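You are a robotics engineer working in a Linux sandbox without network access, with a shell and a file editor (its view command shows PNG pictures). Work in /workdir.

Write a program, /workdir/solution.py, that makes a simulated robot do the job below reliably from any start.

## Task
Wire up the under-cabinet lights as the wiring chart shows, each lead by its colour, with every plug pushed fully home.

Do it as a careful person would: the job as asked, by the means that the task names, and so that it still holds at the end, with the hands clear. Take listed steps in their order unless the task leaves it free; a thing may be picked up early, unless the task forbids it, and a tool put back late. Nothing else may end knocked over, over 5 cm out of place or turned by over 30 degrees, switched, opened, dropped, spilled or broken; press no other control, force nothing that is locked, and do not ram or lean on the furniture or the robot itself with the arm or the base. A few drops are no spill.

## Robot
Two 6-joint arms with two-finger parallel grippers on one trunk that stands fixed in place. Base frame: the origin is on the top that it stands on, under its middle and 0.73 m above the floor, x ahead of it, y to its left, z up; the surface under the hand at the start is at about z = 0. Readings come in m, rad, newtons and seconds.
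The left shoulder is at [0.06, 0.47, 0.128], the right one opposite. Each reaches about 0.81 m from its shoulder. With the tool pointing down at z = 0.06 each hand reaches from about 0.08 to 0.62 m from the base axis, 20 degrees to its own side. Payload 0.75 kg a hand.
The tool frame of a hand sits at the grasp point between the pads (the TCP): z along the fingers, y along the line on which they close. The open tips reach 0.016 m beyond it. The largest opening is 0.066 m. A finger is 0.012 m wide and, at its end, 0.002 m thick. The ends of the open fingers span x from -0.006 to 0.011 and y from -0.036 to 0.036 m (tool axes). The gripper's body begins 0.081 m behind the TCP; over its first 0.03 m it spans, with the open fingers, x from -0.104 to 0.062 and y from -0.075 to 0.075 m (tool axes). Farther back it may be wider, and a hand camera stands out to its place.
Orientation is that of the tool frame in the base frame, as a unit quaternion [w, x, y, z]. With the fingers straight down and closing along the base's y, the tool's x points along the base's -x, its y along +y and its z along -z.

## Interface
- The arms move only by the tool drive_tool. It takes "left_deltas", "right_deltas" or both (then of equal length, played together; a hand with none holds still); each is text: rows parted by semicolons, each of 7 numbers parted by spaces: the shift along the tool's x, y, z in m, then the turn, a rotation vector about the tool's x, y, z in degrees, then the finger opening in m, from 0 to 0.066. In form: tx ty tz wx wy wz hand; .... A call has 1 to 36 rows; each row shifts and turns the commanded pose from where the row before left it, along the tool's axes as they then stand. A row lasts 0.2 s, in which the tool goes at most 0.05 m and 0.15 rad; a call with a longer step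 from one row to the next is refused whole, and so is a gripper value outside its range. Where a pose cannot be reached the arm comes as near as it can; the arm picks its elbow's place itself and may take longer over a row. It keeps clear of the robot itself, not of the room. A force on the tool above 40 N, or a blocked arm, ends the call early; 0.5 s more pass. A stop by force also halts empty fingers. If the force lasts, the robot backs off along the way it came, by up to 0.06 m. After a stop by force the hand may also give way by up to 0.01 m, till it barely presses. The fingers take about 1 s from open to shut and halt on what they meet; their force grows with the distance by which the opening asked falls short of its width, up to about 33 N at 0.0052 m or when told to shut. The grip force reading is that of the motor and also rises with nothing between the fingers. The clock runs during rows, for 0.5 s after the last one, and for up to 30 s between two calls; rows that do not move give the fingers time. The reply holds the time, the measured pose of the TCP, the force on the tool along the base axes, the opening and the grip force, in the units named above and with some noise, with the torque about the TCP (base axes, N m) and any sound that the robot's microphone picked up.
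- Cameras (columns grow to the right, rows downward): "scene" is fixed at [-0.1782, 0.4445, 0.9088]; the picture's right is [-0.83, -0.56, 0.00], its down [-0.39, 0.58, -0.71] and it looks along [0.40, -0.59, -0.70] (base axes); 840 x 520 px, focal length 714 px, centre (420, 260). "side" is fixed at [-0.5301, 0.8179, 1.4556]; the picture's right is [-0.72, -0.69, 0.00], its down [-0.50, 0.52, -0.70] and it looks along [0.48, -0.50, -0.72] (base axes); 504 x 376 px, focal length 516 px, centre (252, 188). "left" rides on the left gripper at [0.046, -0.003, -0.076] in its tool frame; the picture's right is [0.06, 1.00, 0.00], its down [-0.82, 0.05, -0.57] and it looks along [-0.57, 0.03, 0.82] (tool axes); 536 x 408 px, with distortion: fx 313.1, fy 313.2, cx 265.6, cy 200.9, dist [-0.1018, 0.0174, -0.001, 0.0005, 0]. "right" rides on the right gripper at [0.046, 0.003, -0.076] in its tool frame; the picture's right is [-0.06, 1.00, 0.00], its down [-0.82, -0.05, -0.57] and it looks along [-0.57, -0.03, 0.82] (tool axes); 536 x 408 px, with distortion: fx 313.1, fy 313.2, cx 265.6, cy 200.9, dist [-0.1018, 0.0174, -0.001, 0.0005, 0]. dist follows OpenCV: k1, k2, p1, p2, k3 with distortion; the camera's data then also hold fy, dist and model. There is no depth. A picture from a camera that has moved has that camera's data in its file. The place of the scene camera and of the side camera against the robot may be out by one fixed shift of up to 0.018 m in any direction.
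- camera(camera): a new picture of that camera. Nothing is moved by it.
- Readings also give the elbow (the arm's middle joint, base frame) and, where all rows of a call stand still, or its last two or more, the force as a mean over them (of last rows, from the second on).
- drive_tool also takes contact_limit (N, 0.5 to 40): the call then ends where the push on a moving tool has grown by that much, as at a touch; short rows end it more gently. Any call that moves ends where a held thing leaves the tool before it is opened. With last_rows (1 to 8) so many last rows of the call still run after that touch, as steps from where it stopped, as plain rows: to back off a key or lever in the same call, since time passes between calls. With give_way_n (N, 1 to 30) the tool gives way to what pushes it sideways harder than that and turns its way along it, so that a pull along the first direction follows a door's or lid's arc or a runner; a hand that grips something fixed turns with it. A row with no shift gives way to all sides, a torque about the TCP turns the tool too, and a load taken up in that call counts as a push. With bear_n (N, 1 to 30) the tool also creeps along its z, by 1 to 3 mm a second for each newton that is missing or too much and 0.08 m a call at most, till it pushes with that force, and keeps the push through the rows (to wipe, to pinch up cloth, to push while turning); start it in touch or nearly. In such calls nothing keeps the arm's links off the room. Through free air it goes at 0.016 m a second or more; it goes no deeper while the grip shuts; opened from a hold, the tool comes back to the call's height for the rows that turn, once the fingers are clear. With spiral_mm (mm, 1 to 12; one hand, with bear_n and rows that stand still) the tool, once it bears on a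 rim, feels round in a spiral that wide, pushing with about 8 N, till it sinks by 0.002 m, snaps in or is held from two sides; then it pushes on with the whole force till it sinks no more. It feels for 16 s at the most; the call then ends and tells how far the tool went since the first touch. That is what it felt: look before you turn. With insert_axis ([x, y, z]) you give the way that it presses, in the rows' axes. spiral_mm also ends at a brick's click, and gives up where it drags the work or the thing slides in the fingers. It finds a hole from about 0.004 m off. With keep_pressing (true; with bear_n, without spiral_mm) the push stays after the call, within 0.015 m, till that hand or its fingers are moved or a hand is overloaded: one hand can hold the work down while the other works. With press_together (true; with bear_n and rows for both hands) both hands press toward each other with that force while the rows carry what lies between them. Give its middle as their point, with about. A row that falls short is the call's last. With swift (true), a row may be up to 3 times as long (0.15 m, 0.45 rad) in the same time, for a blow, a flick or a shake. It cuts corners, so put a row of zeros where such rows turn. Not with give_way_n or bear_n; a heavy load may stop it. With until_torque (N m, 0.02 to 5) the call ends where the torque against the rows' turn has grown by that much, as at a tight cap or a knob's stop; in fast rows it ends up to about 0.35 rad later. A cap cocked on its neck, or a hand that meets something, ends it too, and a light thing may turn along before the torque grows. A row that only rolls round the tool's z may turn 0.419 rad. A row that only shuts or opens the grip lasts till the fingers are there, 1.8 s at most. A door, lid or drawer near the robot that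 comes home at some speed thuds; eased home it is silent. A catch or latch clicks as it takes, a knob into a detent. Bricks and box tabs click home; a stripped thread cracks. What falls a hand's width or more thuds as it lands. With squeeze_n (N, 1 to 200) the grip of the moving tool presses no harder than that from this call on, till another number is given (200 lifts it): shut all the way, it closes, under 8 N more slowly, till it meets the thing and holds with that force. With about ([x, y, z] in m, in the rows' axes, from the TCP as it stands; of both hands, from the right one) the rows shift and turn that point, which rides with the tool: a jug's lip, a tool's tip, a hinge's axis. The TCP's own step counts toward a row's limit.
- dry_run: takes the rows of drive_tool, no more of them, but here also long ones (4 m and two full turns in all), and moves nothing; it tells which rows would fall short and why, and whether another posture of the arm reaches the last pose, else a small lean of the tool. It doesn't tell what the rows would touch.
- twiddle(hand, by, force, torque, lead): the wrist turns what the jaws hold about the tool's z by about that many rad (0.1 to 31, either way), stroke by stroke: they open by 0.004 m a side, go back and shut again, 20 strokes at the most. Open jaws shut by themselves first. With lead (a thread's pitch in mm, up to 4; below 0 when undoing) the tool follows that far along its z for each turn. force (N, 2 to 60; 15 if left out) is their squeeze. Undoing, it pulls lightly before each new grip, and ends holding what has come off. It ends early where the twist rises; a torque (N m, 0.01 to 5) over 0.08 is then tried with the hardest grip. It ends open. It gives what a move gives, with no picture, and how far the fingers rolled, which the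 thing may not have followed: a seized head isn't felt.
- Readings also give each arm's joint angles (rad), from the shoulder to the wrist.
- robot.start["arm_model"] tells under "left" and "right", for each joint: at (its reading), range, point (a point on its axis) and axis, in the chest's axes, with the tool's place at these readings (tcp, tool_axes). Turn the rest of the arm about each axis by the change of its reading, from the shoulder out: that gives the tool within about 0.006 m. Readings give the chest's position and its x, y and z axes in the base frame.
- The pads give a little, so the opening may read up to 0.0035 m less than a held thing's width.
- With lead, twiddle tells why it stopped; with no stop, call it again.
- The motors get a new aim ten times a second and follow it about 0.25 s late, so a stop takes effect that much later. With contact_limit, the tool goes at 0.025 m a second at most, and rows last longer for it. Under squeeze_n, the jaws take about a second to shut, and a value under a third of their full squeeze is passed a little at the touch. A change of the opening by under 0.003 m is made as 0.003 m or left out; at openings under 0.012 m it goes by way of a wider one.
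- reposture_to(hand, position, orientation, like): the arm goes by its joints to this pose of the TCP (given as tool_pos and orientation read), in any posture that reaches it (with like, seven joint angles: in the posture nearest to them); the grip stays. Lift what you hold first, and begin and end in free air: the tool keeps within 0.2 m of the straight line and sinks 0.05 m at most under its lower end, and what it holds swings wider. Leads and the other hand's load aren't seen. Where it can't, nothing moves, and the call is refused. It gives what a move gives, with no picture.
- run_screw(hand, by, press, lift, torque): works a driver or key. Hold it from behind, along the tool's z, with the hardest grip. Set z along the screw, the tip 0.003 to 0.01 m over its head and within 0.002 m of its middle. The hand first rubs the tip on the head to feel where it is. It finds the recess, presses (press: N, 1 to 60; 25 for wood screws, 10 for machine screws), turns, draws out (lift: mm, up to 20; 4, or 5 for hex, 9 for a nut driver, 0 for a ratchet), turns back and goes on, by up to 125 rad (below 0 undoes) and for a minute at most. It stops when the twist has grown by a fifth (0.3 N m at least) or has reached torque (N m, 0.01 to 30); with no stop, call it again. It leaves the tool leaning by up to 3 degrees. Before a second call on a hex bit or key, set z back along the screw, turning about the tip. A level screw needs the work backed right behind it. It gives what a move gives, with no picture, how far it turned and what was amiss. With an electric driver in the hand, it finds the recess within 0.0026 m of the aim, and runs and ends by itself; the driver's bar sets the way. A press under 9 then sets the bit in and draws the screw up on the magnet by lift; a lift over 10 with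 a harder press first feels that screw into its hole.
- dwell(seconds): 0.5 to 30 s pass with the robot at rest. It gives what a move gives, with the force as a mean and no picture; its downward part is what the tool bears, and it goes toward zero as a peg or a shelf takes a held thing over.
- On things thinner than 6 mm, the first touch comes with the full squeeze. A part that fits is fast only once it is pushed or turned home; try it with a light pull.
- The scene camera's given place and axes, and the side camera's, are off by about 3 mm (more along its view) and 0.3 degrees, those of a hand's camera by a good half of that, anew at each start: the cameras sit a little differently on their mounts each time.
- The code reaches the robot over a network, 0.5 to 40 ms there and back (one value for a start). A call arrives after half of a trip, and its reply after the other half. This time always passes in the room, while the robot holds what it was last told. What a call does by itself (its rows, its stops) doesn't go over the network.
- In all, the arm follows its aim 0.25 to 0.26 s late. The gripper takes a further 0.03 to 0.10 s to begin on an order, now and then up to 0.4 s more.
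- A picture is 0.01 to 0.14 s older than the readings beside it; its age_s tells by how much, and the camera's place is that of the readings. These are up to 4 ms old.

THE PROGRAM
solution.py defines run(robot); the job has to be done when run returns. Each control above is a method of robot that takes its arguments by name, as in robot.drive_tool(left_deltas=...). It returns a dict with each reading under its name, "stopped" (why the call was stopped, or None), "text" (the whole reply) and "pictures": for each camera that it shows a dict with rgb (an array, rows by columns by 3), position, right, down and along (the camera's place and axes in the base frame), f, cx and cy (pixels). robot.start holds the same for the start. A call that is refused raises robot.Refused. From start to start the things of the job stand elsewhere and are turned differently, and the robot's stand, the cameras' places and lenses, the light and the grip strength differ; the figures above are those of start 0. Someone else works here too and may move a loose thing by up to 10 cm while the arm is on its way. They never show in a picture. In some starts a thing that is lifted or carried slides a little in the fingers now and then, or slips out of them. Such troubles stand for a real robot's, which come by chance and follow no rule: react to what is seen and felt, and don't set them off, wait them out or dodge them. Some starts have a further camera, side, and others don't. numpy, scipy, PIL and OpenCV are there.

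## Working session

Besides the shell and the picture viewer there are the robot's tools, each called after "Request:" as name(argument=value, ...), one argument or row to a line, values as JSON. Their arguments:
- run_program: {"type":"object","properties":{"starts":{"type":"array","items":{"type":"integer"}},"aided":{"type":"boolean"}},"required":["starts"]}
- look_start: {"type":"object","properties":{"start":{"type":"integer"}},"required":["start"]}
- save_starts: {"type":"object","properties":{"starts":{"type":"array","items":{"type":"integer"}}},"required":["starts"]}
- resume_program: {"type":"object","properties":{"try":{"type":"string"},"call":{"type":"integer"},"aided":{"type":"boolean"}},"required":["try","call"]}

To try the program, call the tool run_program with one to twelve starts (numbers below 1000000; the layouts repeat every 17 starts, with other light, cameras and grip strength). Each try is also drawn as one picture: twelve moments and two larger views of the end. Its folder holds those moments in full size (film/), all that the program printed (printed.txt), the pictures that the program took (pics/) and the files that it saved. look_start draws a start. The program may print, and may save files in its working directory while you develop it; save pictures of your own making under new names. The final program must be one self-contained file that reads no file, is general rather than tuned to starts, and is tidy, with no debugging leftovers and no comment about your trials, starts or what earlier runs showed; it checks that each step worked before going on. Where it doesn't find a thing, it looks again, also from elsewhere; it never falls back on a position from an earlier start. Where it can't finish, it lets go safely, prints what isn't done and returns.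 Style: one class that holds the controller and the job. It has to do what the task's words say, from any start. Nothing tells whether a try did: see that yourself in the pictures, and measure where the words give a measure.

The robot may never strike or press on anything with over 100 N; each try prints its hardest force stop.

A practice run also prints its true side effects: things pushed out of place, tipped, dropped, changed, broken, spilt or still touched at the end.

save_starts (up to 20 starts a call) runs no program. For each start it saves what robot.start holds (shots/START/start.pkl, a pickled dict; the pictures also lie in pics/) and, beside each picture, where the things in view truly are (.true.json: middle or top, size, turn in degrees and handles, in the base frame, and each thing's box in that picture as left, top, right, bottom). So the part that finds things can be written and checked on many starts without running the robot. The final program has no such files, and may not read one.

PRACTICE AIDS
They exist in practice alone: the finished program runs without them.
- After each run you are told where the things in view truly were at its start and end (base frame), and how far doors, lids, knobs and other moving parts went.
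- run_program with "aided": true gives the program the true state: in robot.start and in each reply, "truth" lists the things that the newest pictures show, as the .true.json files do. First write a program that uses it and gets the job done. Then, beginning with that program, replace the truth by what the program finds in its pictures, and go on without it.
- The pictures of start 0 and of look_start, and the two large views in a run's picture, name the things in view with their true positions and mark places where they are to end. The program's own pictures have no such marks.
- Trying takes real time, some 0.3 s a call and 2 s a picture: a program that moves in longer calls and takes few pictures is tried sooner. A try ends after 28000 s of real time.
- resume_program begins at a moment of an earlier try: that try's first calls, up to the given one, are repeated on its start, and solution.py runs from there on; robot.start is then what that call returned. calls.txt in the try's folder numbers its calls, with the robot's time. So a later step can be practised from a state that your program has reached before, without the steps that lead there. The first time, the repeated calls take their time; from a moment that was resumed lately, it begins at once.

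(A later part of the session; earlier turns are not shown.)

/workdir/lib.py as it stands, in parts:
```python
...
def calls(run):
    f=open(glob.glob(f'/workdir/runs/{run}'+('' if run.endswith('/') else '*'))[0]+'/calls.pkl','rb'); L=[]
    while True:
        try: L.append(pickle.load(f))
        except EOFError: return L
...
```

```bash
cd /workdir && cat src/b_vision.py src/b_wtable.py
```

```text
# ---------------------------------------------------------------- pictures

def make_view(picture):
    rgb = picture["rgb"].astype(np.float32)
    return Record(rgb=rgb, hidden=np.zeros(rgb.shape[:2], np.float32),
                  focal=np.array([picture["f"], picture.get("fy", picture["f"])]),
                  centre=np.array([picture["cx"], picture["cy"]]),
                  dist=np.array(picture.get("dist", np.zeros(5)), float),
                  given=pose(nearest_rotation([picture[k] for k in ("right", "down", "along")]),
                             picture["position"]))


def project(view, points):
    """Pixels of points given in the camera's frame."""
    flat = np.clip(points[..., :2] / np.maximum(points[..., 2:], 1e-3), -1.6, 1.6)
    x, y = flat[..., 0], flat[..., 1]
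    k1, k2, p1, p2, k3 = view.dist
    r = x * x + y * y
    gain = 1 + r * (k1 + r * (k2 + r * k3))
    bent = np.stack([x * gain + 2 * p1 * x * y + p2 * (r + 2 * x * x),
                     y * gain + p1 * (r + 2 * y * y) + 2 * p2 * x * y], -1)
    return bent * view.focal + view.centre


def sample(image, pixels):
    flat = pixels.reshape(-1, 2).astype(np.float32)
    padded = np.concatenate([flat, np.zeros((1024 - len(flat) % 1024, 2), np.float32)])
    values = cv2.remap(image, padded.reshape(-1, 1024, 2), None, cv2.INTER_LINEAR,
                       borderMode=cv2.BORDER_REPLICATE)
    return values.reshape((-1,) + image.shape[2:])[:len(flat)].reshape(pixels.shape[:-1] + image.shape[2:])


def visible(view, pixels):
    size = np.array(view.hidden.shape[::-1])
    return ((pixels > 1) & (pixels < size - 2)).all(-1) & (sample(view.hidden, pixels) < 0.5)


def disc(radius):
    return cv2.getStructuringElement(cv2.MORPH_ELLIPSE, (2 * radius + 1, 2 * radius + 1))


def finger_mask(view, mount, opening, margin):
    mask = np.zeros(view.hidden.shape, np.uint8)
    for side in (1, -1):
        corners = (FINGER + [0, opening / 2, 0]) * [1, side, 1]
        outline = np.linspace(corners, np.roll(corners, -1, 0), 8, axis=1).reshape(-1, 3)
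        cv2.fillPoly(mask, [project(view, apply(inv(mount), outline)).round().astype(np.int32)], 1)
    return cv2.dilate(mask, disc(margin)).astype(np.float32)


def first_hit(solid, eye, points):
    """Which of the solid's boxes the rays through the points meet first; -1 for none."""
    rays = points - eye
    rays = np.where(np.abs(rays) < 1e-9, 1e-9, rays)[:, None]
    near, far = (solid.lo - eye) / rays, (solid.hi - eye) / rays
    enter, leave = np.minimum(near, far).max(2), np.maximum(near, far).min(2)
    depth = np.where((enter < leave) & (enter > 0), enter, np.inf)
    return np.where(np.isfinite(depth.min(1)), depth.argmin(1), -1)


def contour(solid, eye, step):
    """Points on the outlines of rounded boxes, with their tangents, normals and box numbers."""
    found = []
    for part, (lo, hi, radius) in enumerate(zip(solid.lo, solid.hi, solid.radius)):
        middle, half = (lo + hi) / 2, (hi - lo) / 2
        for axis in range(3):
            tangent = np.eye(3)[axis]
            count = int(2 * (half[axis] - 0.7 * radius - 0.001) / step) + 1
            along = (np.arange(count) - (count - 1) / 2) * step
            for signs in ((1, 1), (1, -1), (-1, 1), (-1, -1)):
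                outward = np.roll((0,) + signs, axis)
                if (outward * (eye - middle) > half).sum() != 1:
                    continue
                points = middle + outward * (half - radius) + along[:, None] * tangent
                normals = unit(np.cross(tangent, points - eye))
                normals *= np.sign(normals @ outward)[:, None]
                found.append(np.column_stack([points + radius * normals, np.tile(tangent, (count, 1)),
                                              normals, np.full(count, part)]))
    found = np.concatenate(found)
    return found[:, :3], found[:, 3:6], found[:, 6:9], found[:, 9].astype(int)


def parabola_peak(before, at, after):
    return np.clip(0.5 * (before - after) / np.minimum(before - 2 * at + after, -1e-9), -1, 1)


def match_edges(view, seen, points, tangents, normals, hues, reach, weight):
    """Look along each normal for the fall of its hue.

    Gives rows of (point, pixel found, direction in the picture, weight); the weight is zero
    where an edge that should be in view was not found."""
    local = apply(seen, points)
    pixels = project(view, local)
    along = project(view, apply(seen, points + 1e-3 * tangents)) - pixels
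    usable = (np.linalg.norm(along, axis=1) > 0.25) & (local[:, 2] > 0.04)
    along = unit(along)
    across = along[:, ::-1] * [-1, 1]
    outward = project(view, apply(seen, points + 1e-3 * normals)) - pixels
    across *= np.sign((across * outward).sum(1))[:, None]
    steps = np.arange(-reach - 3, reach + 3.1, 0.5)
    lines = pixels[:, None] + across[:, None] * steps[:, None]
    usable &= visible(view, lines[:, 2:-2:2]).all(1)
    colours = sum(sample(view.rgb, lines + side * along[:, None]) for side in (-1.5, 0, 1.5)) / 3
    profile = (colours * hues[:, None]).sum(2)
    fall = -2 * ndimage.gaussian_filter1d(profile, 1.5, axis=1, order=1)[:, 5:-5]
    steps = steps[5:-5]
    row = np.arange(len(points))
    best = (fall * (1 - 0.4 * (steps / reach) ** 2))[:, 1:-1].argmax(1) + 1
    before, at, after = (fall[row, best + k] for k in (-1, 0, 1))
    good = (at > 2.5) & (at >= 0.97 * np.maximum(before, after))
    offsets = steps[best] + 0.5 * parabola_peak(before, at, after)
    weights = weight * good * np.clip(at / 15, 0, 1)
    return np.column_stack([points, pixels + offsets[:, None] * across, across, weights])[usable]


def correlate(patch, weight, model):
    """The normalised correlation with the model over the unhidden part, at each offset."""
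    def total(image, kernel):
        return cv2.matchTemplate(image, kernel, cv2.TM_CCORR)

    patch, model, ones = weight * (patch - patch.mean()), model - model.mean(), np.ones_like(model)
    count = total(weight, ones) + 1e-3
    a, b = total(patch, ones), total(weight, model)
    spreads = (total(patch * patch, ones) - a * a / count) * (total(weight, model * model) - b * b / count)
    score = (total(patch, model) - a * b / count) / np.sqrt(np.maximum(spreads, 1.0))
    return score, count / model.size


def match_socket(view, seen, centre, reach):
    """The pixel of an empty socket's middle, or None."""
    pixel = project(view, apply(seen, centre))
    per_mm = project(view, apply(seen, centre + 1e-3 * np.eye(3)[1:])) - pixel
    coarsest = np.linalg.svd(per_mm)[1][1]
    if coarsest < 0.55 or np.abs(pixel - view.centre).max() > view.centre[0]:
        return None
    cell, half = 0.00025, 22
    slack = int(reach / coarsest * 1e-3 / cell) + 3
    y, z = np.meshgrid(*[np.arange(-half - slack, half + slack + 1) * cell] * 2)
    pixels = project(view, apply(seen, centre + np.stack([0 * y, y, z], -1)))
    radius = np.hypot(y, z)[slack:-slack, slack:-slack]
    face = RAIL.colour[first_hit(RAIL, centre - [0.1, 0, 0], centre[None])[0]].mean()
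    model = np.where(radius < HOLE_RADIUS, 8, np.where(radius < RING_RADIUS, 140, face))
    blur = 0.8e-3 / cell / np.linalg.norm(per_mm, axis=1)[::-1]
    model = ndimage.gaussian_filter(model.astype(np.float32), blur, mode="nearest")
    score, shown = correlate(sample(view.rgb, pixels).mean(2), visible(view, pixels).astype(np.float32), model)
    score[shown < 0.35] = 0
    row, column = np.add(np.unravel_index(score[1:-1, 1:-1].argmax(), (2 * slack - 1,) * 2), 1)
    if score[row, column] < 0.8 or score[row - 1:row + 2, column - 1:column + 2].min() <= 0:
        return None
    offset = np.array([0, column - slack + parabola_peak(*score[row, column - 1:column + 2]),
                       row - slack + parabola_peak(*score[row - 1:row + 2, column])]) * cell
    return project(view, apply(seen, centre + offset))


def match_rail(view, seen, reach, empty):
    """Matches for the outlines of the rail and its devices, and for the empty sockets."""
    eye = inv(seen)[:3, 3]
    points, tangents, normals, parts = contour(RAIL, eye, 0.005)
    behind = first_hit(RAIL, eye, points + 0.002 * normals)
    contrast = RAIL.colour[parts] - np.vstack([RAIL.colour, TABLE])[behind]
    keep = ((first_hit(RAIL, eye, points - 0.001 * normals) == parts)
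            & (first_hit(RAIL, eye, points + 0.004 * normals) == behind)
            & (np.linalg.norm(contrast, axis=1) > 50)
            & ~((behind < 0) & (RAIL.colour[parts, 2] > 90)))
    rows = [match_edges(view, seen, points[keep], tangents[keep], normals[keep],
                        unit(contrast[keep]), min(reach, 8), 0.8 if reach < 8 else 0.05)]
    for name in empty:
        pixel = match_socket(view, seen, SOCKETS[name], reach + 1)
        if pixel is not None:
            rows.append([np.r_[SOCKETS[name], pixel, direction, 15.0] for direction in np.eye(2)])
    return np.concatenate(rows)


def match_plug(view, seen, reach, colour):
    """Matches for the outline of a plug's body and strain relief."""
    eye = inv(seen)[:3, 3]
    points, tangents, normals, _ = contour(BODY, eye, 0.0012)
    relief = plug_outlines(view, seen)[1]
    pixels = project(view, apply(seen, points))
    keep = np.array([cv2.pointPolygonTest(relief, tuple(p), True) < -2 for p in pixels])
    parts = [(points[keep], tangents[keep], normals[keep])]
    (x0, r0), (x1, r1) = RELIEF
    share = np.linspace(0.1, 0.9, 7)[:, None]
    for side in (1, -1):
        normal = side * unit(np.cross([1, 0, 0], eye))
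        points = (x0 + share * (x1 - x0)) * np.array([1, 0, 0]) + (r0 + share * (r1 - r0)) * normal
        points = points[first_hit(BODY, eye, points + 0.001 * normal) < 0]
        tangent = unit(np.array([x1 - x0, 0, 0]) + (r1 - r0) * normal)
        parts.append((points, np.tile(tangent, (len(points), 1)), np.tile(normal, (len(points), 1))))
    points, tangents, normals = (np.concatenate(column) for column in zip(*parts))
    hues = np.tile(HUES[colour], (len(points), 1))
    return match_edges(view, seen, points, tangents, normals, hues, reach, 2.0)


def match_fingers(view, seen, reach, opening):
    """Matches for the edges of both fingers near their ends."""
    parts = []
    for first, last, normal, share in ((1, 0, (1, 0, 0), np.linspace(0.03, 0.6, 16)),
                                       (2, 3, (0, -1, 0), np.linspace(0.15, 0.85, 6)),
                                       (3, 4, (0, -1, 0), np.linspace(0.03, 0.55, 14))):
        edge = FINGER[last] - FINGER[first]
        points = FINGER[first] + [0, opening / 2, 0] + share[:, None] * edge
        parts += [np.stack(np.broadcast_arrays(points, unit(edge), normal)) * [1, side, 1] for side in (1, -1)]
    points, tangents, normals = np.concatenate(parts, axis=1)
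    return match_edges(view, seen, points, tangents, normals, np.tile(HUES["black"], (len(points), 1)), reach, 1.0)


def plug_outlines(view, seen):
    """The convex outlines in the picture of a plug's body, strain relief, cable end and pin."""
    return [cv2.convexHull(project(view, apply(seen, part)).astype(np.float32)) for part in PLUG_PARTS]


def hide_plug(view, seen, margin):
    mask = np.zeros(view.hidden.shape, np.uint8)
    for outline in plug_outlines(view, seen):
        cv2.fillConvexPoly(mask, outline.round().astype(np.int32), 1)
    view.hidden = np.maximum(view.hidden, cv2.dilate(mask, disc(margin)))


def fit(view, model, mean, covariance, matcher, reaches, start=None):
    """Fit a state to a picture, against its prior.

    model(state) is the thing's pose in the camera's frame, and matcher(pose, reach) gives
    the matches near that pose."""
    precision = np.linalg.inv(covariance)
    state = np.array(mean if start is None else start, float)
    for reach in reaches:
        seen = model(state)
        rows = matcher(seen, reach)
        points, pixels, directions, weights = rows[:, :3], rows[:, 3:5], rows[:, 5:7], rows[:, 7]

        def misses(at):
            return ((project(view, apply(at, points)) - pixels) * directions).sum(1)

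        slope = (jacobian(lambda v: misses(seen @ twist(v)), np.zeros(6))
                 @ jacobian(lambda s: untwist(inv(seen) @ model(s)), state))
        for scale in (reach / 2, reach / 4, reach / 6, reach / 8):
            miss = misses(model(state))
            weighted = slope.T * weights / (1 + (miss / max(scale, 0.6)) ** 2)
            information = weighted @ slope + precision
            state = state - np.linalg.solve(information, weighted @ miss + precision @ (state - mean))
    agree = (np.abs(misses(model(state))) < 1.0) & (weights > 0)
    return Record(state=state, covariance=np.linalg.inv(information), rows=rows, agree=agree,
                  share=agree.sum() / max(len(rows), 1), support=weights[agree].sum(),
                  surprise=np.sqrt((state - mean) @ precision @ (state - mean)))


def state_for(model, seen, mean, covariance):
    """The likeliest state that gives a pose."""
    state = mean
    for _ in range(3):
        slope = jacobian(lambda s: untwist(inv(seen) @ model(s)), state)
        miss = untwist(inv(seen) @ model(state)) + slope @ (mean - state)
        state = mean - covariance @ slope.T @ np.linalg.solve(slope @ covariance @ slope.T + 1e-8 * np.eye(6), miss)
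    return state


def rail_likeness(view, candidates, blur):
    """How well the picture's colours agree with the rail at each of the candidate poses."""
    seen = candidates[len(candidates) // 2]
    ys = np.arange(-0.36, 0.40, 0.008)
    section = ([(x, 0.0) for x in (-0.02, -0.01, 0.02, 0.05)] + [(0.0, z) for z in (0.005, 0.015, 0.035)]
               + [(x, 0.044) for x in (0.008, 0.02, 0.035)])
    points = np.array([(x, y, z) for x, z in section for y in ys])
    parts = first_hit(RAIL, inv(seen)[:3, 3], points)
    local = apply(seen, points)
    keep = ((parts >= 0) | (points[:, 0] < 0)) & (np.abs(local[:, :2]).max(1) < 1.1 * local[:, 2])
    keep = np.random.default_rng(0).permutation(np.flatnonzero(keep))[:400]
    mix = np.array([[0.33, 2.5], [0.33, 0.0], [0.33, -2.5]], np.float32)
    expected = np.vstack([RAIL.colour, TABLE])[parts[keep]] @ mix
    image = cv2.GaussianBlur(view.rgb, (0, 0), blur) @ mix
    scores = []
    for batch in np.array_split(candidates, len(candidates) // 2000 + 1):
        pixels = project(view, points[keep] @ batch[:, :3, :3].transpose(0, 2, 1) + batch[:, None, :3, 3])
        weight = visible(view, pixels)[..., None]
        count = weight.sum(1, keepdims=True) + 1e-6
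        a, b = ((v - (v * weight).sum(1, keepdims=True) / count) * weight
                for v in (sample(image, pixels), expected))
        score = (a * b).sum((1, 2)) / np.sqrt((a * a).sum((1, 2)) * (b * b).sum((1, 2)) + 1e-6)
        scores.append(score * np.minimum(count[:, 0, 0] / (0.5 * len(keep) + 1), 1))
    return np.concatenate(scores)


def search_rail(view, candidates_at, middle, span, counts, blur):
    """A coarse-to-fine grid search for the rail over three numbers."""
    span = np.array(span, float)
    for _ in range(3):
        axes = [m + np.linspace(-s, s, n) for m, s, n in zip(middle, span, counts)]
        grid = np.stack(np.meshgrid(*axes), -1).reshape(-1, 3)
        scores = rail_likeness(view, candidates_at(grid), blur)
        middle = grid[scores.argmax()]
        span, counts, blur = 3 * span / (np.array(counts) - 1), (7, 7, 7), max(blur / 2, 1)
    return candidates_at(middle[None])[0], scores.max()


def poses(rotations, places):
    matrices = np.tile(np.eye(4), (len(rotations), 1, 1))
    matrices[:, :3, :3], matrices[:, :3, 3] = rotations, places
    return matrices


def find_rail_on_table(view):
    """The rail's pose in the base frame, roughly, from a fixed camera."""
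    def candidates_at(grid):
        return inv(view.given) @ poses(turn("z", grid[:, 2:]), grid * [1, 1, 0])

    seen, score = search_rail(view, candidates_at, (0.45, 0.0, 0.0), (0.24, 0.42, 20), (33, 43, 11), 4)
    return view.given @ seen, score


def aim_at_rail(view, seen, span):
    """The rail's pose in a hand's camera, allowing for an error in the camera's aim."""
    def candidates_at(grid):
        return poses(Rotation.from_rotvec(grid, degrees=True).as_matrix(), 0) @ seen

    return search_rail(view, candidates_at, (0, 0, 0), (span,) * 3, (15, 15, 9), 3)


# ---------------------------------------------------------------- the table seen from above

CELL = 0.001
CORNER = np.array([-0.38, -0.46])
GRID = np.stack(np.meshgrid(CORNER[0] + CELL * np.arange(380), CORNER[1] + CELL * np.arange(960),
                            [HALF_WIDTH], indexing="ij"), -1)[:, :, 0]
PLACES = (-0.002, -0.005, 0.001, -0.008, 0.004)
RAIL_SHADOW = np.interp(GRID[..., 0], (-0.016, -0.004), (0, 0.25))


def cells(points):
    """Table points as (column, row) of the map."""
    return ((np.asarray(points)[..., :2] - CORNER) / CELL)[..., ::-1]


def table_map(view):
    """For each cell of the table: is it in view, which lead lies there, is it bare."""
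    local = apply(inv(view.pose), GRID)
    pixels = project(view, local)
    eye = view.pose[:3, 3]
    shown = (visible(view, pixels) & (np.abs(local[..., :2]).max(-1) < 1.1 * local[..., 2])
             & (np.linalg.norm(GRID - eye, axis=-1) < 2.2 * eye[2]))
    rgb = sample(view.rgb, pixels)
    usual = np.median(rgb[shown], axis=0) if shown.any() else np.array(TABLE, np.float32)
    ratio = rgb / usual
    plain = (shown & (np.ptp(ratio, axis=-1) < 0.12) & (np.abs(np.log(ratio.mean(-1) + 0.01)) < 0.3))[..., None]
    weighted = cv2.blur(np.dstack([ratio * plain, plain]).astype(np.float32), (51, 51))
    ratio /= (weighted[..., :3] + 0.02) / (weighted[..., 3:] + 0.02)
    red, green, blue = np.moveaxis(ratio, -1, 0)
    most, least = ratio.max(-1), ratio.min(-1)
    leads = {"red": ((red - np.maximum(green, blue)) / (most + 0.3) - 0.12) / 0.2,
             "blue": ((blue - np.maximum(red, green - 0.1)) / (most + 0.3) - 0.1) / 0.16,
             "yellow": ((np.minimum(red, green) - blue) / (most + 0.3) - 0.12) / 0.2,
             "white": (least - 1.1) / 0.2,
             "black": np.minimum((0.65 - RAIL_SHADOW - most) / 0.22, (0.22 - most + least) / 0.1)}
    leads = {colour: (np.clip(share, 0, 1) * shown).astype(np.float32) for colour, share in leads.items()}
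    bare = shown & (sum(leads.values()) < 0.4) & (most - least < 0.2)
    taken = np.minimum(sum(leads.values()) - leads["black"] * np.clip((most - 0.3) / 0.12, 0, 1), 1)
    return Record(shown=shown, leads=leads, bare=bare, taken=taken.astype(np.float32), eye=eye)


def plug_shadow(plug, eye, origin, size, parts=3):
    """A plug's shape on the map, in a square of cells, as seen from the eye."""
    shape = np.zeros((size, size), np.uint8)
    for part in PLUG_PARTS[:parts]:
        points = apply(plug, part)
        flat = eye + (points - eye) * (eye[2] - HALF_WIDTH) / (eye[2] - points[:, 2:])
        outline = cv2.convexHull((cells(flat) - origin).astype(np.float32))
        cv2.fillConvexPoly(shape, (8 * outline).round().astype(np.int32), 1, shift=3)
    return shape


def axis_line(plug, first, last, origin, size):
    """A stretch of a plug's axis on the map, as weights that add up to one."""
    line = np.zeros((size, size), np.float32)
    ends = (cells(apply(plug, [(first, 0, 0), (last, 0, 0)])) - origin).round().astype(int)
    cv2.line(line, *map(tuple, ends.tolist()), 1.0)
    return line / line.sum()


def find_plugs(table, colour):
    """Loose plugs of a colour on the map, as records of pose and score."""
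    half, slack, found = 48, 7, []
    others = sum(layer for name, layer in table.leads.items() if name != colour)
    known = table.shown * (1 - 0.7 * np.minimum(others, 1))
    cable = np.maximum(cv2.dilate(table.leads[colour], disc(2)), 0.4 * (1 - known))
    share, known, cable, shown, bare = (np.pad(layer, half + slack).astype(np.float32)
                                        for layer in (table.leads[colour], known, cable, table.shown, table.bare))
    blobs = cv2.GaussianBlur(table.leads[colour], (0, 0), 4) - 0.7 * cv2.GaussianBlur(table.leads[colour], (0, 0), 14)
    for _ in range(8):
        row, column = np.unravel_index(blobs.argmax(), blobs.shape)
        if blobs[row, column] < 0.3:
            break
        window = np.s_[row:row + 2 * (half + slack) + 1, column:column + 2 * (half + slack) + 1]
        frame = (column - half, row - half), 2 * half + 1

        def attempt(yaw):
            plug = lying(*GRID[row, column, :2], yaw)
            shape = plug_shadow(plug, table.eye, *frame)
            around = cv2.dilate(shape, disc(6))
            way = axis_line(plug, -0.034, -0.021, *frame) - axis_line(plug, 0.023, 0.036, *frame)
            inside, near, area, direction = (
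                cv2.matchTemplate(layer[window], np.float32(part), cv2.TM_CCORR)
                for layer, part in ((share, shape), (share, around), (known, shape), (cable, way)))
            overlap = inside / (0.7 * area + 0.3 * shape.sum() + near - inside)
            _, score, _, at = cv2.minMaxLoc(overlap + 0.2 * (direction - 1))
            return score, yaw, at, shape, around

        best = max(map(attempt, range(-180, 180, 15)), key=lambda entry: entry[0])
        score, yaw, (right, down), shape, around = max(map(attempt, best[1] + np.arange(-9, 10, 3)),
                                                       key=lambda entry: entry[0])
        square = np.s_[row + down:row + down + len(shape), column + right:column + right + len(shape)]
        plug = lying(*(GRID[row, column, :2] + CELL * np.array([down - slack, right - slack])), yaw)
        cv2.circle(blobs, (int(column), int(row)), 9, 0, -1)
        in_view = shown[square][around > shape].mean()
        if score > 0.4 and in_view > 0.6 and bare[square][around > shape].mean() > 0.3 * in_view:
            found.append(Record(colour=colour, pose=plug, score=score * min(in_view + 0.1, 1),
                                clutter=clutter(table, plug)))
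        if score > 0.4:
            share[square] *= 1 - shape
            for along in (-0.012, 0.012):
                cv2.circle(blobs, cells(apply(plug, [along, 0, 0])).round().astype(int), 9, 0, -1)
    return found


def clutter(table, plug):
    """For each place along a plug, how much lies where the fingers would come down beside it."""
    middle = cells(plug[:3, 3]).round().astype(int)
    own = cv2.dilate(plug_shadow(plug, table.eye, middle - 48, 97, parts=2), disc(2)).astype(np.float32)
    found = {}
    for along in PLACES:
        zones = [cells(apply(plug, [(along + x, side * y, 0) for x, y in product(
            np.arange(-0.008, 0.0071, CELL), np.arange(0.007, 0.0161, CELL))])) for side in (1, -1)]
        found[along] = max((sample(table.taken, zone) * (1 - sample(own, zone - middle + 48))).mean()
                           for zone in zones)
    return found


def best_plugs(plugs, wanted):
    """The likeliest sightings, one for each place and no more of a colour than are wanted."""
    kept = []
    for plug in sorted(plugs, key=lambda plug: -plug.score):
        same = [other for other in kept if other.colour == plug.colour]
        if (plug.score > 0.45 and len(same) < wanted[plug.colour]
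                and all(apart(other.pose, plug.pose) > 0.018 for other in same)):
            kept.append(plug)
    return kept
```

```bash
cd /workdir && cat lib.py dev/logger.py dev/full.py build.py && ls dev runs shots | head -80 && cat t21.py t15.py t16.py t13.py
```

```text
# dev: loads the program's sources as a module namespace
import pickle,time,sys,glob,os
exec(compile(''.join(open(_f).read() for _f in sorted(glob.glob('/workdir/src/[a-y]_*.py'))),'/workdir/solution.py','exec'))
np.set_printoptions(precision=4,suppress=True,linewidth=170)
def draw(view,res=None,scale=2,label=None,rot=True):
    im=cv2.resize(np.ascontiguousarray(view.rgb[:,:,::-1]).astype(np.uint8),None,fx=scale,fy=scale,interpolation=cv2.INTER_CUBIC)
    for r in ([] if res is None else res if isinstance(res,list) else [res]):
        for row,a in zip(r.rows,r.agree):
            p=tuple(((row[3:5]+.5)*scale-.5).round().astype(int)); cv2.circle(im,p,4 if row[7]>10 else 1,(0,255,0) if a else (0,0,255),1)
    if rot: im=np.ascontiguousarray(im[::-1,::-1])
    if label is not None: cv2.putText(im,str(label),(5,20),0,.6,(0,255,255),2)
    return im
def sheet(ims,name='v/s.png',cols=3):
    h=max(i.shape[0] for i in ims); w=max(i.shape[1] for i in ims); cols=min(cols,len(ims))
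    S=np.zeros(((len(ims)+cols-1)//cols*h,cols*w,3),np.uint8)
    for k,i in enumerate(ims): S[k//cols*h:k//cols*h+i.shape[0],k%cols*w:k%cols*w+i.shape[1]]=i
    cv2.imwrite(name,S)
def calls(run):
    f=open(glob.glob(f'/workdir/runs/{run}'+('' if run.endswith('/') else '*'))[0]+'/calls.pkl','rb'); L=[]
    while True:
        try: L.append(pickle.load(f))
        except EOFError: return L
def pic(L,i,scale=1,crop=None):
    c,p=list(L[i][2]['pictures'].items())[0]; im=p['rgb'][:,:,::-1]
    if c in('left','right'): im=im[::-1,::-1]
    if crop: im=im[crop[1]:crop[3],crop[0]:crop[2]]
    im=cv2.resize(np.ascontiguousarray(im),None,fx=scale,fy=scale,interpolation=cv2.INTER_CUBIC if scale>1 else cv2.INTER_AREA)
    cv2.putText(im,str(i),(5,20),0,.6,(0,255,255),2); return im
def replay_views(run):
    """views with poses, by running the program's look() on the logged calls"""
    L=calls(run); rb=Record(start=L[0][2]); w=Wiring(rb); w.find_rail(); V={}
    for i,e in enumerate(L):
        if 'right_tool_pos' in e[2]:
            w.now=e[2]
            for a in w.arms.values(): w.take_readings(a)
        if e[0]=='camera' and e[1]['camera'] in w.arms:
            rb.camera=lambda camera:e[2]; V[i]=w.look(w.arms[e[1]['camera']])
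    return L,w,V
def views(run):
    f=open(glob.glob(f'/workdir/runs/{run}'+('' if run.endswith('/') else '*'))[0]+'/views.pkl','rb'); V={}
    while True:
        try: n,v=pickle.load(f); V[n]=v
        except EOFError: return V
def full_view(L,V,i):
    v=make_view(L[i][2]['pictures'][V[i].arm]); v.pose=V[i].pose; return v


import pickle, time
np.set_printoptions(precision=4, suppress=True, linewidth=170)
LOG = open('log.txt', 'w')
def say(*a):
    print(*a, file=LOG, flush=True)
class Logger:
    def __init__(s, robot):
        s.r = robot; s.start = robot.start; s.Refused = robot.Refused; s.f = open('calls.pkl', 'wb'); s.n = 0; s.truth = robot.start.get('truth')
        pickle.dump(('start', {}, robot.start), s.f)
    def __getattr__(s, name):
        def call(**k):
            o = getattr(s.r, name)(**k); s.n += 1
            pickle.dump((name, k, o), s.f); s.f.flush()
            if o.get('truth'): s.truth = o['truth']
            extra = [l for l in o['text'].split('\n') if not l.startswith(('left_', 'right_', 'chest', 'clock', 'left joints allow', 'right joints allow'))]
            if name != 'camera' and (extra or o['stopped']): say('   call', s.n, name, {a: b for a, b in k.items() if 'deltas' not in a}, o['stopped'], extra)
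            return o
        return call

import functools, traceback
FITS=[]; VIEWS=open('views.pkl','wb')
_fit=fit
def fit(*a,**k):
    r=_fit(*a,**k); FITS.append(r); return r
def mm(v): return '['+' '.join('%.1f'%(x*1e3) for x in v)+']'
def dg(v): return '['+' '.join('%.1f'%x for x in np.degrees(v))+']'
def ps(P): return '(%.0f,%.0f,%.0f)'%(P[0,3]*1e3,P[1,3]*1e3,heading(P))
def wrap(name,before=None,after=None):
    f=getattr(Wiring,name)
    @functools.wraps(f)
    def g(s,*a,**k):
        if before: before(s,*a,**k)
        try: o=f(s,*a,**k)
        except RuntimeError as e:
            if not hasattr(e,'said'): say(s.robot.n,'TROUBLE in',name,e); e.said=1
            raise
        if after: after(s,o,*a,**k)
        return o
    setattr(Wiring,name,g)
def a_look(s,v,arm):
    x=FITS[-1]; t=''
    if arm.held:
        h=FITS[-2]; t=' held %s %s sh %.2f sup %.0f'%(mm(h.state[:3]),dg(h.state[3:]),h.share,h.support)
        if getattr(s,'sock',None): t+=' tip '+mm(s.tip(arm,s.sock))
    say(s.robot.n,'  look',arm.name[0],int(v.located),'sh %.2f sup %.0f sur %.1f so %d'%(x.share,x.support,x.surprise,(x.rows[:,7]>10).sum()//2)+t)
    pickle.dump((s.robot.n,Record(pose=v.pose,mount=s.mount(arm),tool=s.tool(arm),base=s.base(arm.state),filled=set(s.filled),gap=arm.gap,arm=arm.name,held=arm.held and Record(**vars(arm.held)),sock=getattr(s,'sock',None))),VIEWS); VIEWS.flush()
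wrap('look',after=a_look)
def a_move(s,o,arm,*T,**k):
    say(s.robot.n,'  move',arm.name[0],o or '','to',mm(T[-1][:3,3]),'err',mm((s.tool(arm)-T[-1])[:3,3]),'F',arm.force,'gap %.4f'%arm.gap)
wrap('move',after=a_move)
def a_drive(s,o,arm,*a,**k):
    if getattr(s,'pushing',None): say(s.robot.n,'  push',o or '','tip',mm(s.tip(arm,s.sock)),'cmd',mm((arm.command-arm.read)[:3,3]),'F',arm.force,'gap %.4f'%arm.gap)
wrap('drive',after=a_drive)
wrap('push',lambda s,*a:setattr(s,'pushing',1),lambda s,o,*a:(setattr(s,'pushing',0),say(s.robot.n,'PUSHED',a[1],o)))
wrap('survey',after=lambda s,o:say(s.robot.n,'SURVEY',' '.join('%s%s%.2f'%(p.colour[:3],ps(p.pose),p.score) for p in sorted(s.loose,key=lambda p:p.colour))))
wrap('choose',after=lambda s,o:(setattr(s,'sock',None),say(s.robot.n,'CHOOSE',o[0].colour,ps(o[0].pose),o[1])))
def a_plan(s,w,plug,socket,arms):
    say(s.robot.n,'PLAN',plug.colour,ps(plug.pose),w.arm.name,'direct' if w.direct else 'aside '+ps(w.target),'tilt %.0f'%np.degrees(np.arcsin(w.hold[0,2])),mm(w.hold[:3,3]),'cost %.1f'%w.cost,np.round(list(plug.clutter.values()),2))
wrap('plan',after=a_plan)
def a_lying(s,m,arm,plug,*a):
    x=FITS[-1]; say(s.robot.n,'  lying',ps(m),mm(x.state[:3]),dg(x.state[3:]),'sh %.2f sup %.0f'%(x.share,x.support))
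wrap('measure_lying',after=a_lying)
wrap('depth_in',after=lambda s,o,arm,sock:say(s.robot.n,'DEPTH',sock,o and round(o*1e3,1),'sh %.2f sup %.0f'%(FITS[-1].share,FITS[-1].support)))
wrap('insert',lambda s,arm,sock,*a:setattr(s,'sock',sock))
for n in ('wire_one','pick','enter','look_closely'): wrap(n)
def run(robot):
    r=Logger(robot); t=time.process_time(); w=Wiring(r)
    try: w.run()
    except Exception: say(traceback.format_exc()); print(traceback.format_exc()[-400:])
    r.camera(camera='scene')
    say('END',len(w.filled),'calls',r.n,'clock',w.now['clock'],'cpu %.0f'%(time.process_time()-t))
import sys,glob
s=''.join(open(f).read() for f in sorted(glob.glob('src/[a-y]_*.py')))
if len(sys.argv)>1: s+=open('dev/logger.py').read()+open(sys.argv[1]).read()
else: s+=open('src/z_run.py').read()
open('solution.py','w').write(s); compile(s,'solution.py','exec')
dev:
e1.py
e2.py
full.py
logger.py

runs:
002_start0
003_start0
003_start1
003_start5
003_start8
004_start0
005_start1
005_start10
005_start13
005_start15
005_start2
005_start3
005_start5
005_start7
006_start0

shots:
0
1
10
11
12
13
14
15
16
2
3
4
5
6
7
8
9
from lib import *
def track(run,name='right'):
    L=calls(run); w=Wiring(Record(start=L[0][2])); arm=w.arms[name]; out=[]; q0=backward(arm.chain,arm.read); c0=q0
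    for i,(n,k,o) in enumerate(L[1:],1):
        if n=='camera' and k['camera']==name and out:
            out[-1]['later']=backward(arm.chain,make_view(o['pictures'][name]).given@inv(arm.mount))
        if n!='drive_tool' or name+'_deltas' not in k: continue
        rows=k[name+'_deltas'].split(';')
        for row in rows:
            v=np.array(row.split(),float); arm.command=arm.command@twist(np.r_[v[:3],np.radians(v[3:6])])
        w.now=o; w.take_readings(arm); bad='now the measured' in o['text']
        if bad: arm.command=arm.read
        q=backward(arm.chain,arm.read); c=backward(arm.chain,arm.command)
        out.append(dict(i=i,q=q,c=c,dq=q-q0,dc=c-c0,bad=bad,rows=len(rows),F=arm.force,j=arm.joints)); q0,c0=q,c
    return out
if __name__=='__main__':
    T=track(sys.argv[1]); a,b=map(int,sys.argv[2:4])
    f=lambda v:' '.join('%6.1f'%x for x in np.clip(v*1e3,-999,999))
    for t in T:
        if a<=t['i']<=b: print(t['i'],'dc',f(t['dc']),'| dq',f(t['dq']),'| lag',f(t['c']-t['q']))
from lib import *
L=calls(sys.argv[1])
for i in eval(sys.argv[2]):
    n,k,o=L[i]
    if n!='drive_tool': continue
    a='right' if 'right_deltas' in k else 'left'
    w,x,y,z=o[a+'_orientation']; R=Rotation.from_quat([x,y,z,w]).as_matrix()@np.diag([-1,1,-1])
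    print(i,'F',o[a+'_force'],'T',o[a+'_wrist_torque'],'ypr',Rotation.from_matrix(R).as_euler('ZYX',degrees=True).round(1),'snap' if 'snap' in o['text'] else '')
from lib import *
L=calls(sys.argv[1]); V=views(sys.argv[1]); last=None
for i,v in V.items():
    if v.held and v.sock:
        P=v.tool@v.held.pose; tip=apply(P,TIP)-SOCKETS[v.sock]
        if tip[0]<-.006: continue
        T=[t for t in L[i][2]['truth'] if t['name']==v.held.colour+' plug']
        if not T: continue
        t=max(T,key=lambda t:t['centre'][2]-np.linalg.norm(apply(v.base,t['centre'])-P[:3,3]))
        if last is None: print(t)
        last=t
        print(i,v.sock,'tip',(tip*1e3).round(1),'ypr',Rotation.from_matrix(P[:3,:3]).as_euler('ZYX',degrees=True).round(1),'| true',t['centre'],t['yaw']+90,t.get('tilt'),t.get('foot_top_z'))
from lib import *
import json
for st in range(17):
    S=pickle.load(open(f'shots/{st}/start.pkl','rb'))
    T=json.load(open(glob.glob(f'shots/{st}/**/*scene*.true.json',recursive=True)[0]))['things']
    w=Wiring(Record(start=S)); w.working=w.arms['right']
    F=[find_rail_on_table(make_view(p)) for n,p in S['pictures'].items() if n not in w.arms]; rail=max(F,key=lambda r:r[1])[0]
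    for a in w.arms.values(): a.state[BASE]=np.r_[inv(rail)[:3,3],-np.radians(heading(rail))]
    w.bare[:]=True
    w.loose=[Record(colour=t['name'].split()[0],score=.8,clutter=dict.fromkeys(PLACES,0),pose=lying(*apply(inv(rail),t['centre'])[:2],t['yaw']+90)) for t in T if t['name'].endswith('plug')]
    out=[]; t0=time.time()
    for k in range(16):
        if not w.loose: break
        p,s=w.choose()
        try: way=w.plan(p,s,w.arms.values())
        except RuntimeError as e: out.append('FAIL '+p.colour); break
        w.working=way.arm
        out.append('%s%s%.0f%s'%(p.colour[:3],way.arm.name[0].upper(),np.degrees(np.arcsin(way.hold[0,2])),'' if way.direct else '*'))
        if way.direct: w.filled.add(s); w.loose=[o for o in w.loose if o is not p]
        else: p.pose=way.target
    print(st,'%.0f,%.0f'%tuple(rail[:2,3]*1e3),' '.join('%.2f'%f[1] for f in F),' '.join(out),'%.0fs'%(time.time()-t0))
```

View /workdir/start0/pics/000_scene.png

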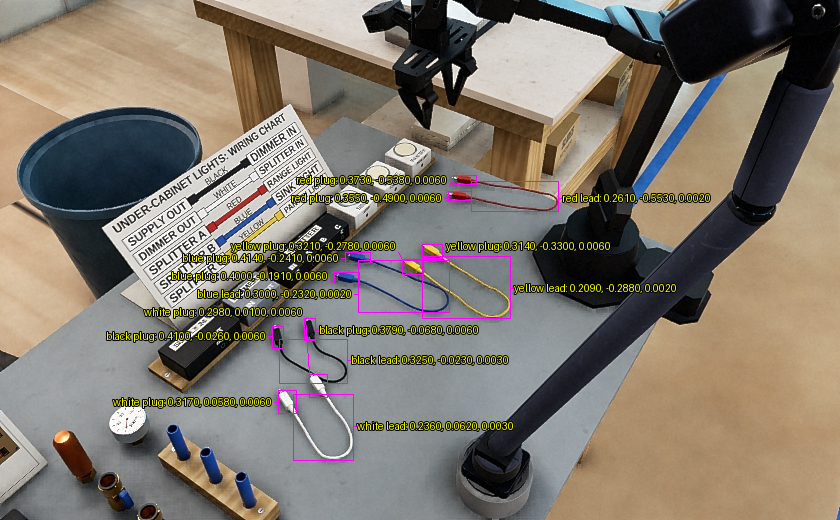

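```bash
cd /workdir && ls runs/006_start0 runs/006_start0/film | head -40; grep -n -E "PUSHED|CHOOSE|TROUBLE|DEPTH" runs/006_start0/log.txt | head -40; nproc; free -g
```

```text
runs/006_start0:
calls.pkl
calls.txt
film
film.png
log.txt
pics
printed.txt
solution.py
views.pkl

runs/006_start0/film:
00_0s.png
01_51s.png
02_88s.png
03_150s.png
04_241s.png
05_333s.png
06_513s.png
07_672s.png
08_835s.png
09_1029s.png
10_1208s.png
11_1345s.png
22:20 CHOOSE blue (-54,41,15) splitter B
57:49 PUSHED splitter B False
62:52 DEPTH splitter B 7.5 sh 1.00 sup 144
63:52 TROUBLE in insert the plug did not go home in 'splitter B'
80:62 CHOOSE blue (-39,-9,15) sink light
138:93 PUSHED sink light True
143:96 DEPTH sink light 10.0 sh 1.00 sup 148
160:106 CHOOSE black (-77,165,-36) dimmer in
204:130 PUSHED dimmer in True
209:133 DEPTH dimmer in 16.5 sh 0.62 sup 43
256:163 CHOOSE yellow (-135,-47,-9) splitter C
306:190 PUSHED splitter C True
311:193 DEPTH splitter C 10.3 sh 1.00 sup 144
358:223 CHOOSE yellow (-125,-121,-45) pantry light
427:261 PUSHED pantry light False
432:264 DEPTH pantry light 5.4 sh 1.00 sup 148
433:264 TROUBLE in insert the plug did not go home in 'pantry light'
480:294 CHOOSE red (-80,-306,21) range light
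505:306 TROUBLE in pick the plug is not in the fingers
555:338 CHOOSE white (-155,242,-21) splitter in
601:363 PUSHED splitter in False
606:366 DEPTH splitter in 4.9 sh 1.00 sup 144
607:366 TROUBLE in insert the plug did not go home in 'splitter in'
654:396 CHOOSE white (-117,242,75) dimmer out
719:433 PUSHED dimmer out True
724:436 DEPTH dimmer out 9.8 sh 1.00 sup 144
771:466 CHOOSE red (-100,-258,21) splitter A
854:514 PUSHED splitter A False
859:517 DEPTH splitter A 6.3 sh 1.00 sup 148
860:517 TROUBLE in insert the plug did not go home in 'splitter A'
907:547 CHOOSE red (-123,-214,-69) range light
965:578 PUSHED range light False
970:581 DEPTH range light 6.8 sh 0.85 sup 121
971:581 TROUBLE in insert the plug did not go home in 'range light'
1018:611 CHOOSE black (-18,216,-27) supply out
1019:611 TROUBLE in plan the black plug cannot be reached
1066:641 CHOOSE black (-18,216,-27) supply out
1067:641 TROUBLE in plan the black plug cannot be reached
1114:671 CHOOSE black (-20,216,-27) supply out
1115:671 TROUBLE in plan the black plug cannot be reached
2
               total        used        free      shared  buff/cache   available
Mem:               3           0           3           0           0           3
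Swap:              0           0           0
```

```bash
cd /workdir && sed -n '20,63p;110,143p' runs/006_start0/log.txt | cut -c1-170; sed -n '1,12p' runs/006_start0/calls.txt | cut -c1-200; python3 - <<'E'
from lib import *
L=calls('006')
print(L[45][2]['text'])
print(L[45][2].keys())
E
```

```text
20   look r 1 sh 0.90 sup 142 sur 0.4 so 2
20 SURVEY bla(-45,206,-36)0.87 bla(-76,165,-36)0.87 blu(-54,41,15)0.88 blu(-39,-9,15)0.87 red(-80,-306,21)0.87 red(-99,-258,21)0.86 whi(-136,290,-21)0.80 whi(-156,243,-21
20 CHOOSE blue (-54,41,15) splitter B
20 PLAN blue (-54,41,15) right direct tilt 25 [-4.0 0.0 13.1] cost 0.1 [0. 0. 0. 0. 0.]
21   move r  to [-60.0 41.0 110.0] err [6.1 5.0 -3.8] F [-7.4 -5.  -1.9] gap 0.0659
22   look r 1 sh 0.67 sup 160 sur 0.4 so 4
22 PLAN blue (-54,41,15) right direct tilt 25 [-4.0 0.0 13.1] cost 0.1 [0. 0. 0. 0. 0.]
23   move r  to [-74.2 35.6 55.3] err [4.6 0.1 6.7] F [0.9 1.6 3.7] gap 0.0399
24   look r 1 sh 0.89 sup 107 sur 1.3 so 2
24   lying (-53,42,16) [1.3 0.4 -0.8] [-0.2 -1.5 0.7] sh 1.00 sup 144
25   move r  to [-63.2 38.8 33.6] err [10.0 -13.0 -0.4] F [-4.7 -4.4  2. ] gap 0.0239
26   look r 1 sh 0.75 sup 77 sur 0.6 so 2
26   lying (-53,42,16) [-0.0 0.1 -0.8] [0.7 -0.9 0.0] sh 1.00 sup 110
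27   move r  to [-63.2 38.9 33.6] err [0.8 0.5 0.3] F [-5.1 -6.   0.1] gap 0.0239
28   look r 1 sh 0.73 sup 49 sur 0.5 so 1
28   lying (-53,41,16) [-0.1 -0.3 -0.5] [0.1 -1.8 0.1] sh 1.00 sup 144
29   move r  to [-56.8 40.4 19.1] err [-1.1 -0.2 0.5] F [-7.  -5.2  3.4] gap 0.0239
31   move r  to [-73.4 36.5 56.3] err [-0.0 -0.7 -5.3] F [ 6.   5.6 -3.8] gap 0.0107
32   look r 1 sh 0.73 sup 44 sur 0.4 so 1 held [0.4 -0.1 0.2] [-0.1 0.5 0.1] sh 1.00 sup 137
33   move r  to [-59.2 20.1 69.4] err [-0.4 0.6 5.8] F [-3.4 -3.7 -1.6] gap 0.0107
34   move r  to [-47.2 20.1 40.4] err [0.8 -0.6 1.6] F [-4.4 -4.1  1.7] gap 0.0107
35   look r 1 sh 0.85 sup 42 sur 0.6 so 1 held [0.4 -0.1 0.1] [-0.1 -0.1 0.3] sh 0.90 sup 124 tip [-19.7 -0.7 1.1]
36   move r  to [-36.1 20.1 40.6] err [-1.5 1.3 -1.6] F [-5.7 -5.   0. ] gap 0.0107
37   look r 1 sh 0.84 sup 42 sur 0.3 so 1 held [0.3 -0.1 0.2] [-0.1 -0.3 0.3] sh 0.90 sup 124 tip [-10.9 1.6 -1.9]
38   move r  to [-30.0 20.1 40.5] err [-1.2 -0.7 -0.0] F [-5.6 -3.8  1.1] gap 0.0107
39   look r 1 sh 0.73 sup 57 sur 0.7 so 1 held [0.2 -0.1 0.3] [-0.1 -0.5 0.3] sh 0.93 sup 127 tip [-4.4 -0.7 0.3]
40   move r  to [-20.8 20.1 40.4] err [-1.6 0.2 0.2] F [-11.1  -7.8   4.2] gap 0.0107
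41   look r 1 sh 0.68 sup 57 sur 0.5 so 1 held [0.1 -0.1 0.4] [-0.1 -0.2 0.2] sh 0.90 sup 124 tip [4.3 0.4 -0.3]
42   push  tip [4.7 0.3 -0.2] cmd [8.6 -5.2 5.1] F [-6.1  0.3  3.2] gap 0.0107
43   push  tip [5.0 0.2 0.0] cmd [14.7 -10.9 6.8] F [-13.1  -3.2  -3.6] gap 0.0107
44   push  tip [5.5 0.1 0.1] cmd [20.5 -16.9 8.6] F [-12.3   1.   -2.7] gap 0.0107
45   push  tip [6.6 0.3 -0.1] cmd [25.7 -23.4 10.8] F [-17.    0.6  -3.4] gap 0.0107
46   push  tip [7.3 0.5 0.1] cmd [31.9 -29.9 12.5] F [-18.8   1.4  -4.1] gap 0.0107
47   push  tip [7.5 0.5 0.0] cmd [37.8 -36.7 14.5] F [-26.7  -0.5  -5.9] gap 0.0107
48   push  tip [7.8 0.2 -0.0] cmd [43.3 -43.2 16.5] F [-26.3   4.2  -4.7] gap 0.0107
   call 49 drive_tool {} stopped in row 1 (right hand): the arm was blocked; the commanded pose is now the measured one ['stops so far: 1', 'stopped in row 1 (right hand)
49   push stopped in row 1 (right hand): the arm was blocked; the commanded pose is now the measured one tip [8.3 0.5 -0.2] cmd [0.0 0.0 0.0] F [-0.7 -0.9 -2.9] gap 0.010
49 PUSHED splitter B False
   call 50 drive_tool {} None ['stops so far: 1']
   call 51 drive_tool {} None ['stops so far: 1']
51   move r  to [-35.6 19.3 81.9] err [1.3 0.6 1.2] F [ 6.4  5.  -3.6] gap 0.0237
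52   look r 1 sh 0.77 sup 184 sur 0.8 so 4
52 DEPTH splitter B 7.5 sh 1.00 sup 144
52 TROUBLE in insert the plug did not go home in 'splitter B'
   call 79 drive_tool {} None ['stops so far: 1']
79   move r  to [-28.6 -92.9 40.1] err [-1.1 -0.5 -0.5] F [-6.1 -2.1  0.1] gap 0.0107
80   look r 1 sh 0.69 sup 41 sur 0.5 so 1 held [1.1 -0.1 -0.2] [-0.1 -0.2 0.3] sh 0.93 sup 130 tip [-4.4 -0.6 -0.4]
   call 81 drive_tool {} None ['stops so far: 1']
81   move r  to [-19.6 -92.9 40.2] err [-1.7 0.0 -0.1] F [-11.   -4.1   3.3] gap 0.0107
82   look r 1 sh 0.66 sup 22 sur 0.2 so 0 held [1.0 -0.1 0.1] [-0.2 -0.9 0.3] sh 0.90 sup 127 tip [3.7 0.2 0.2]
   call 83 drive_tool {} None ['stops so far: 1']
83   push  tip [4.2 -0.0 0.3] cmd [6.3 -2.9 3.0] F [-4.4 -0.1  0.3] gap 0.0107
   call 84 drive_tool {} None ['stops so far: 1']
84   push  tip [4.3 -0.1 0.5] cmd [10.2 -6.0 4.9] F [-11.8  -0.5  -4.3] gap 0.0107
   call 85 drive_tool {} None ['stops so far: 1']
85   push  tip [4.5 -0.2 0.5] cmd [13.7 -9.2 6.8] F [-11.5   0.   -5.8] gap 0.0107
   call 86 drive_tool {} None ['stops so far: 1']
86   push  tip [5.0 0.1 0.5] cmd [16.8 -12.6 8.9] F [-13.3   2.5  -5.8] gap 0.0107
   call 87 drive_tool {} None ['stops so far: 1']
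87   push  tip [6.0 -0.0 0.4] cmd [19.8 -16.1 11.2] F [-15.7   2.6  -7.3] gap 0.0107
   call 88 drive_tool {} None ['stops so far: 1']
88   push  tip [7.0 0.1 0.4] cmd [23.3 -19.7 13.3] F [-23.3   0.9  -8.2] gap 0.0107
   call 89 drive_tool {} None ['stops so far: 1']
89   push  tip [7.6 -0.1 0.5] cmd [26.9 -23.0 15.2] F [-26.6   2.2  -9. ] gap 0.0107
   call 90 drive_tool {} None ['stops so far: 1']
90   push  tip [8.4 0.2 0.8] cmd [30.1 -26.9 17.1] F [-26.8   2.   -8.2] gap 0.0107
   call 91 drive_tool {} None ['stops so far: 1']
91   push  tip [9.2 0.1 0.6] cmd [33.3 -30.6 19.4] F [-28.9   5.1  -8.8] gap 0.0107
   call 92 drive_tool {} None ['heard: snap', 'stops so far: 1']
92   push  tip [10.4 0.1 0.7] cmd [36.1 -34.4 21.5] F [-34.7   3.1 -10.9] gap 0.0107
   call 93 drive_tool {} None ['stops so far: 1']
93   push  tip [10.4 0.4 0.5] cmd [2.2 -0.5 1.2] F [ 1.   1.1 -0.8] gap 0.0107
93 PUSHED sink light True
   call 94 drive_tool {} None ['stops so far: 1']
   call 95 drive_tool {} None ['stops so far: 1']
95   move r  to [-27.1 -92.8 84.1] err [0.9 -0.3 0.8] F [ 0.6 -0.3 -5.3] gap 0.0237
96   look r 1 sh 0.71 sup 107 sur 0.5 so 2
96 DEPTH sink light 10.0 sh 1.00 sup 148
1 3.6 s drive_tool
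2 3.6 s camera
3 6.2 s drive_tool
4 6.2 s camera
5 8.0 s drive_tool
6 8.0 s camera
7 10.2 s drive_tool
8 10.2 s camera
9 14.4 s drive_tool
10 14.4 s camera
11 17.7 s drive_tool
12 17.7 s camera
clock: 54.3
left_tool_pos: [0.3957, 0.4707, 0.2034]
left_orientation: [-0.006, 0.002, 1.0, 0.002]
left_force: [-0.3, 0.2, -1.8]
left_wrist_torque: [0.05, -0.12, 0.01]
left_opening: 0.0659
left_gripper_force: 0.0
left_joint angles: [0.0, -0.066, 0.0, 1.731, -0.003, 1.489, -0.005]
left_elbow: [0.099, 0.47, 0.431]
right_tool_pos: [0.4321, -0.2164, 0.0387]
right_orientation: [0.188, 0.017, 0.982, 0.017]
right_force: [-17.0, 0.6, -3.4]
right_wrist_torque: [0.02, 0.5, -0.06]
right_opening: 0.0107
right_gripper_force: 33.1
right_joint angles: [0.695, 0.293, 0.0, 1.895, -0.354, 0.672, 0.976]
right_elbow: [0.1701, -0.3779, 0.3981]
right joints allow a turn about the tool's z of: [2.094, -4.014]
chest position: [0.0, 0.0002, 0.1281]
chest axes: [[1.0, 0.0, -0.0001], [0.0, 1.0, 0.0], [0.0001, 0.0, 1.0]]
dict_keys(['stopped', 'text', 'clock', 'left_tool_pos', 'left_orientation', 'left_force', 'left_wrist_torque', 'left_opening', 'left_gripper_force', 'left_joint angles', 'left_elbow', 'right_tool_pos', 'right_orientation', 'right_force', 'right_wrist_torque', 'right_opening', 'right_gripper_force', 'right_joint angles', 'right_elbow', "right joints allow a turn about the tool's z of", 'chest position', 'chest axes', 'truth', 'pictures'])
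```

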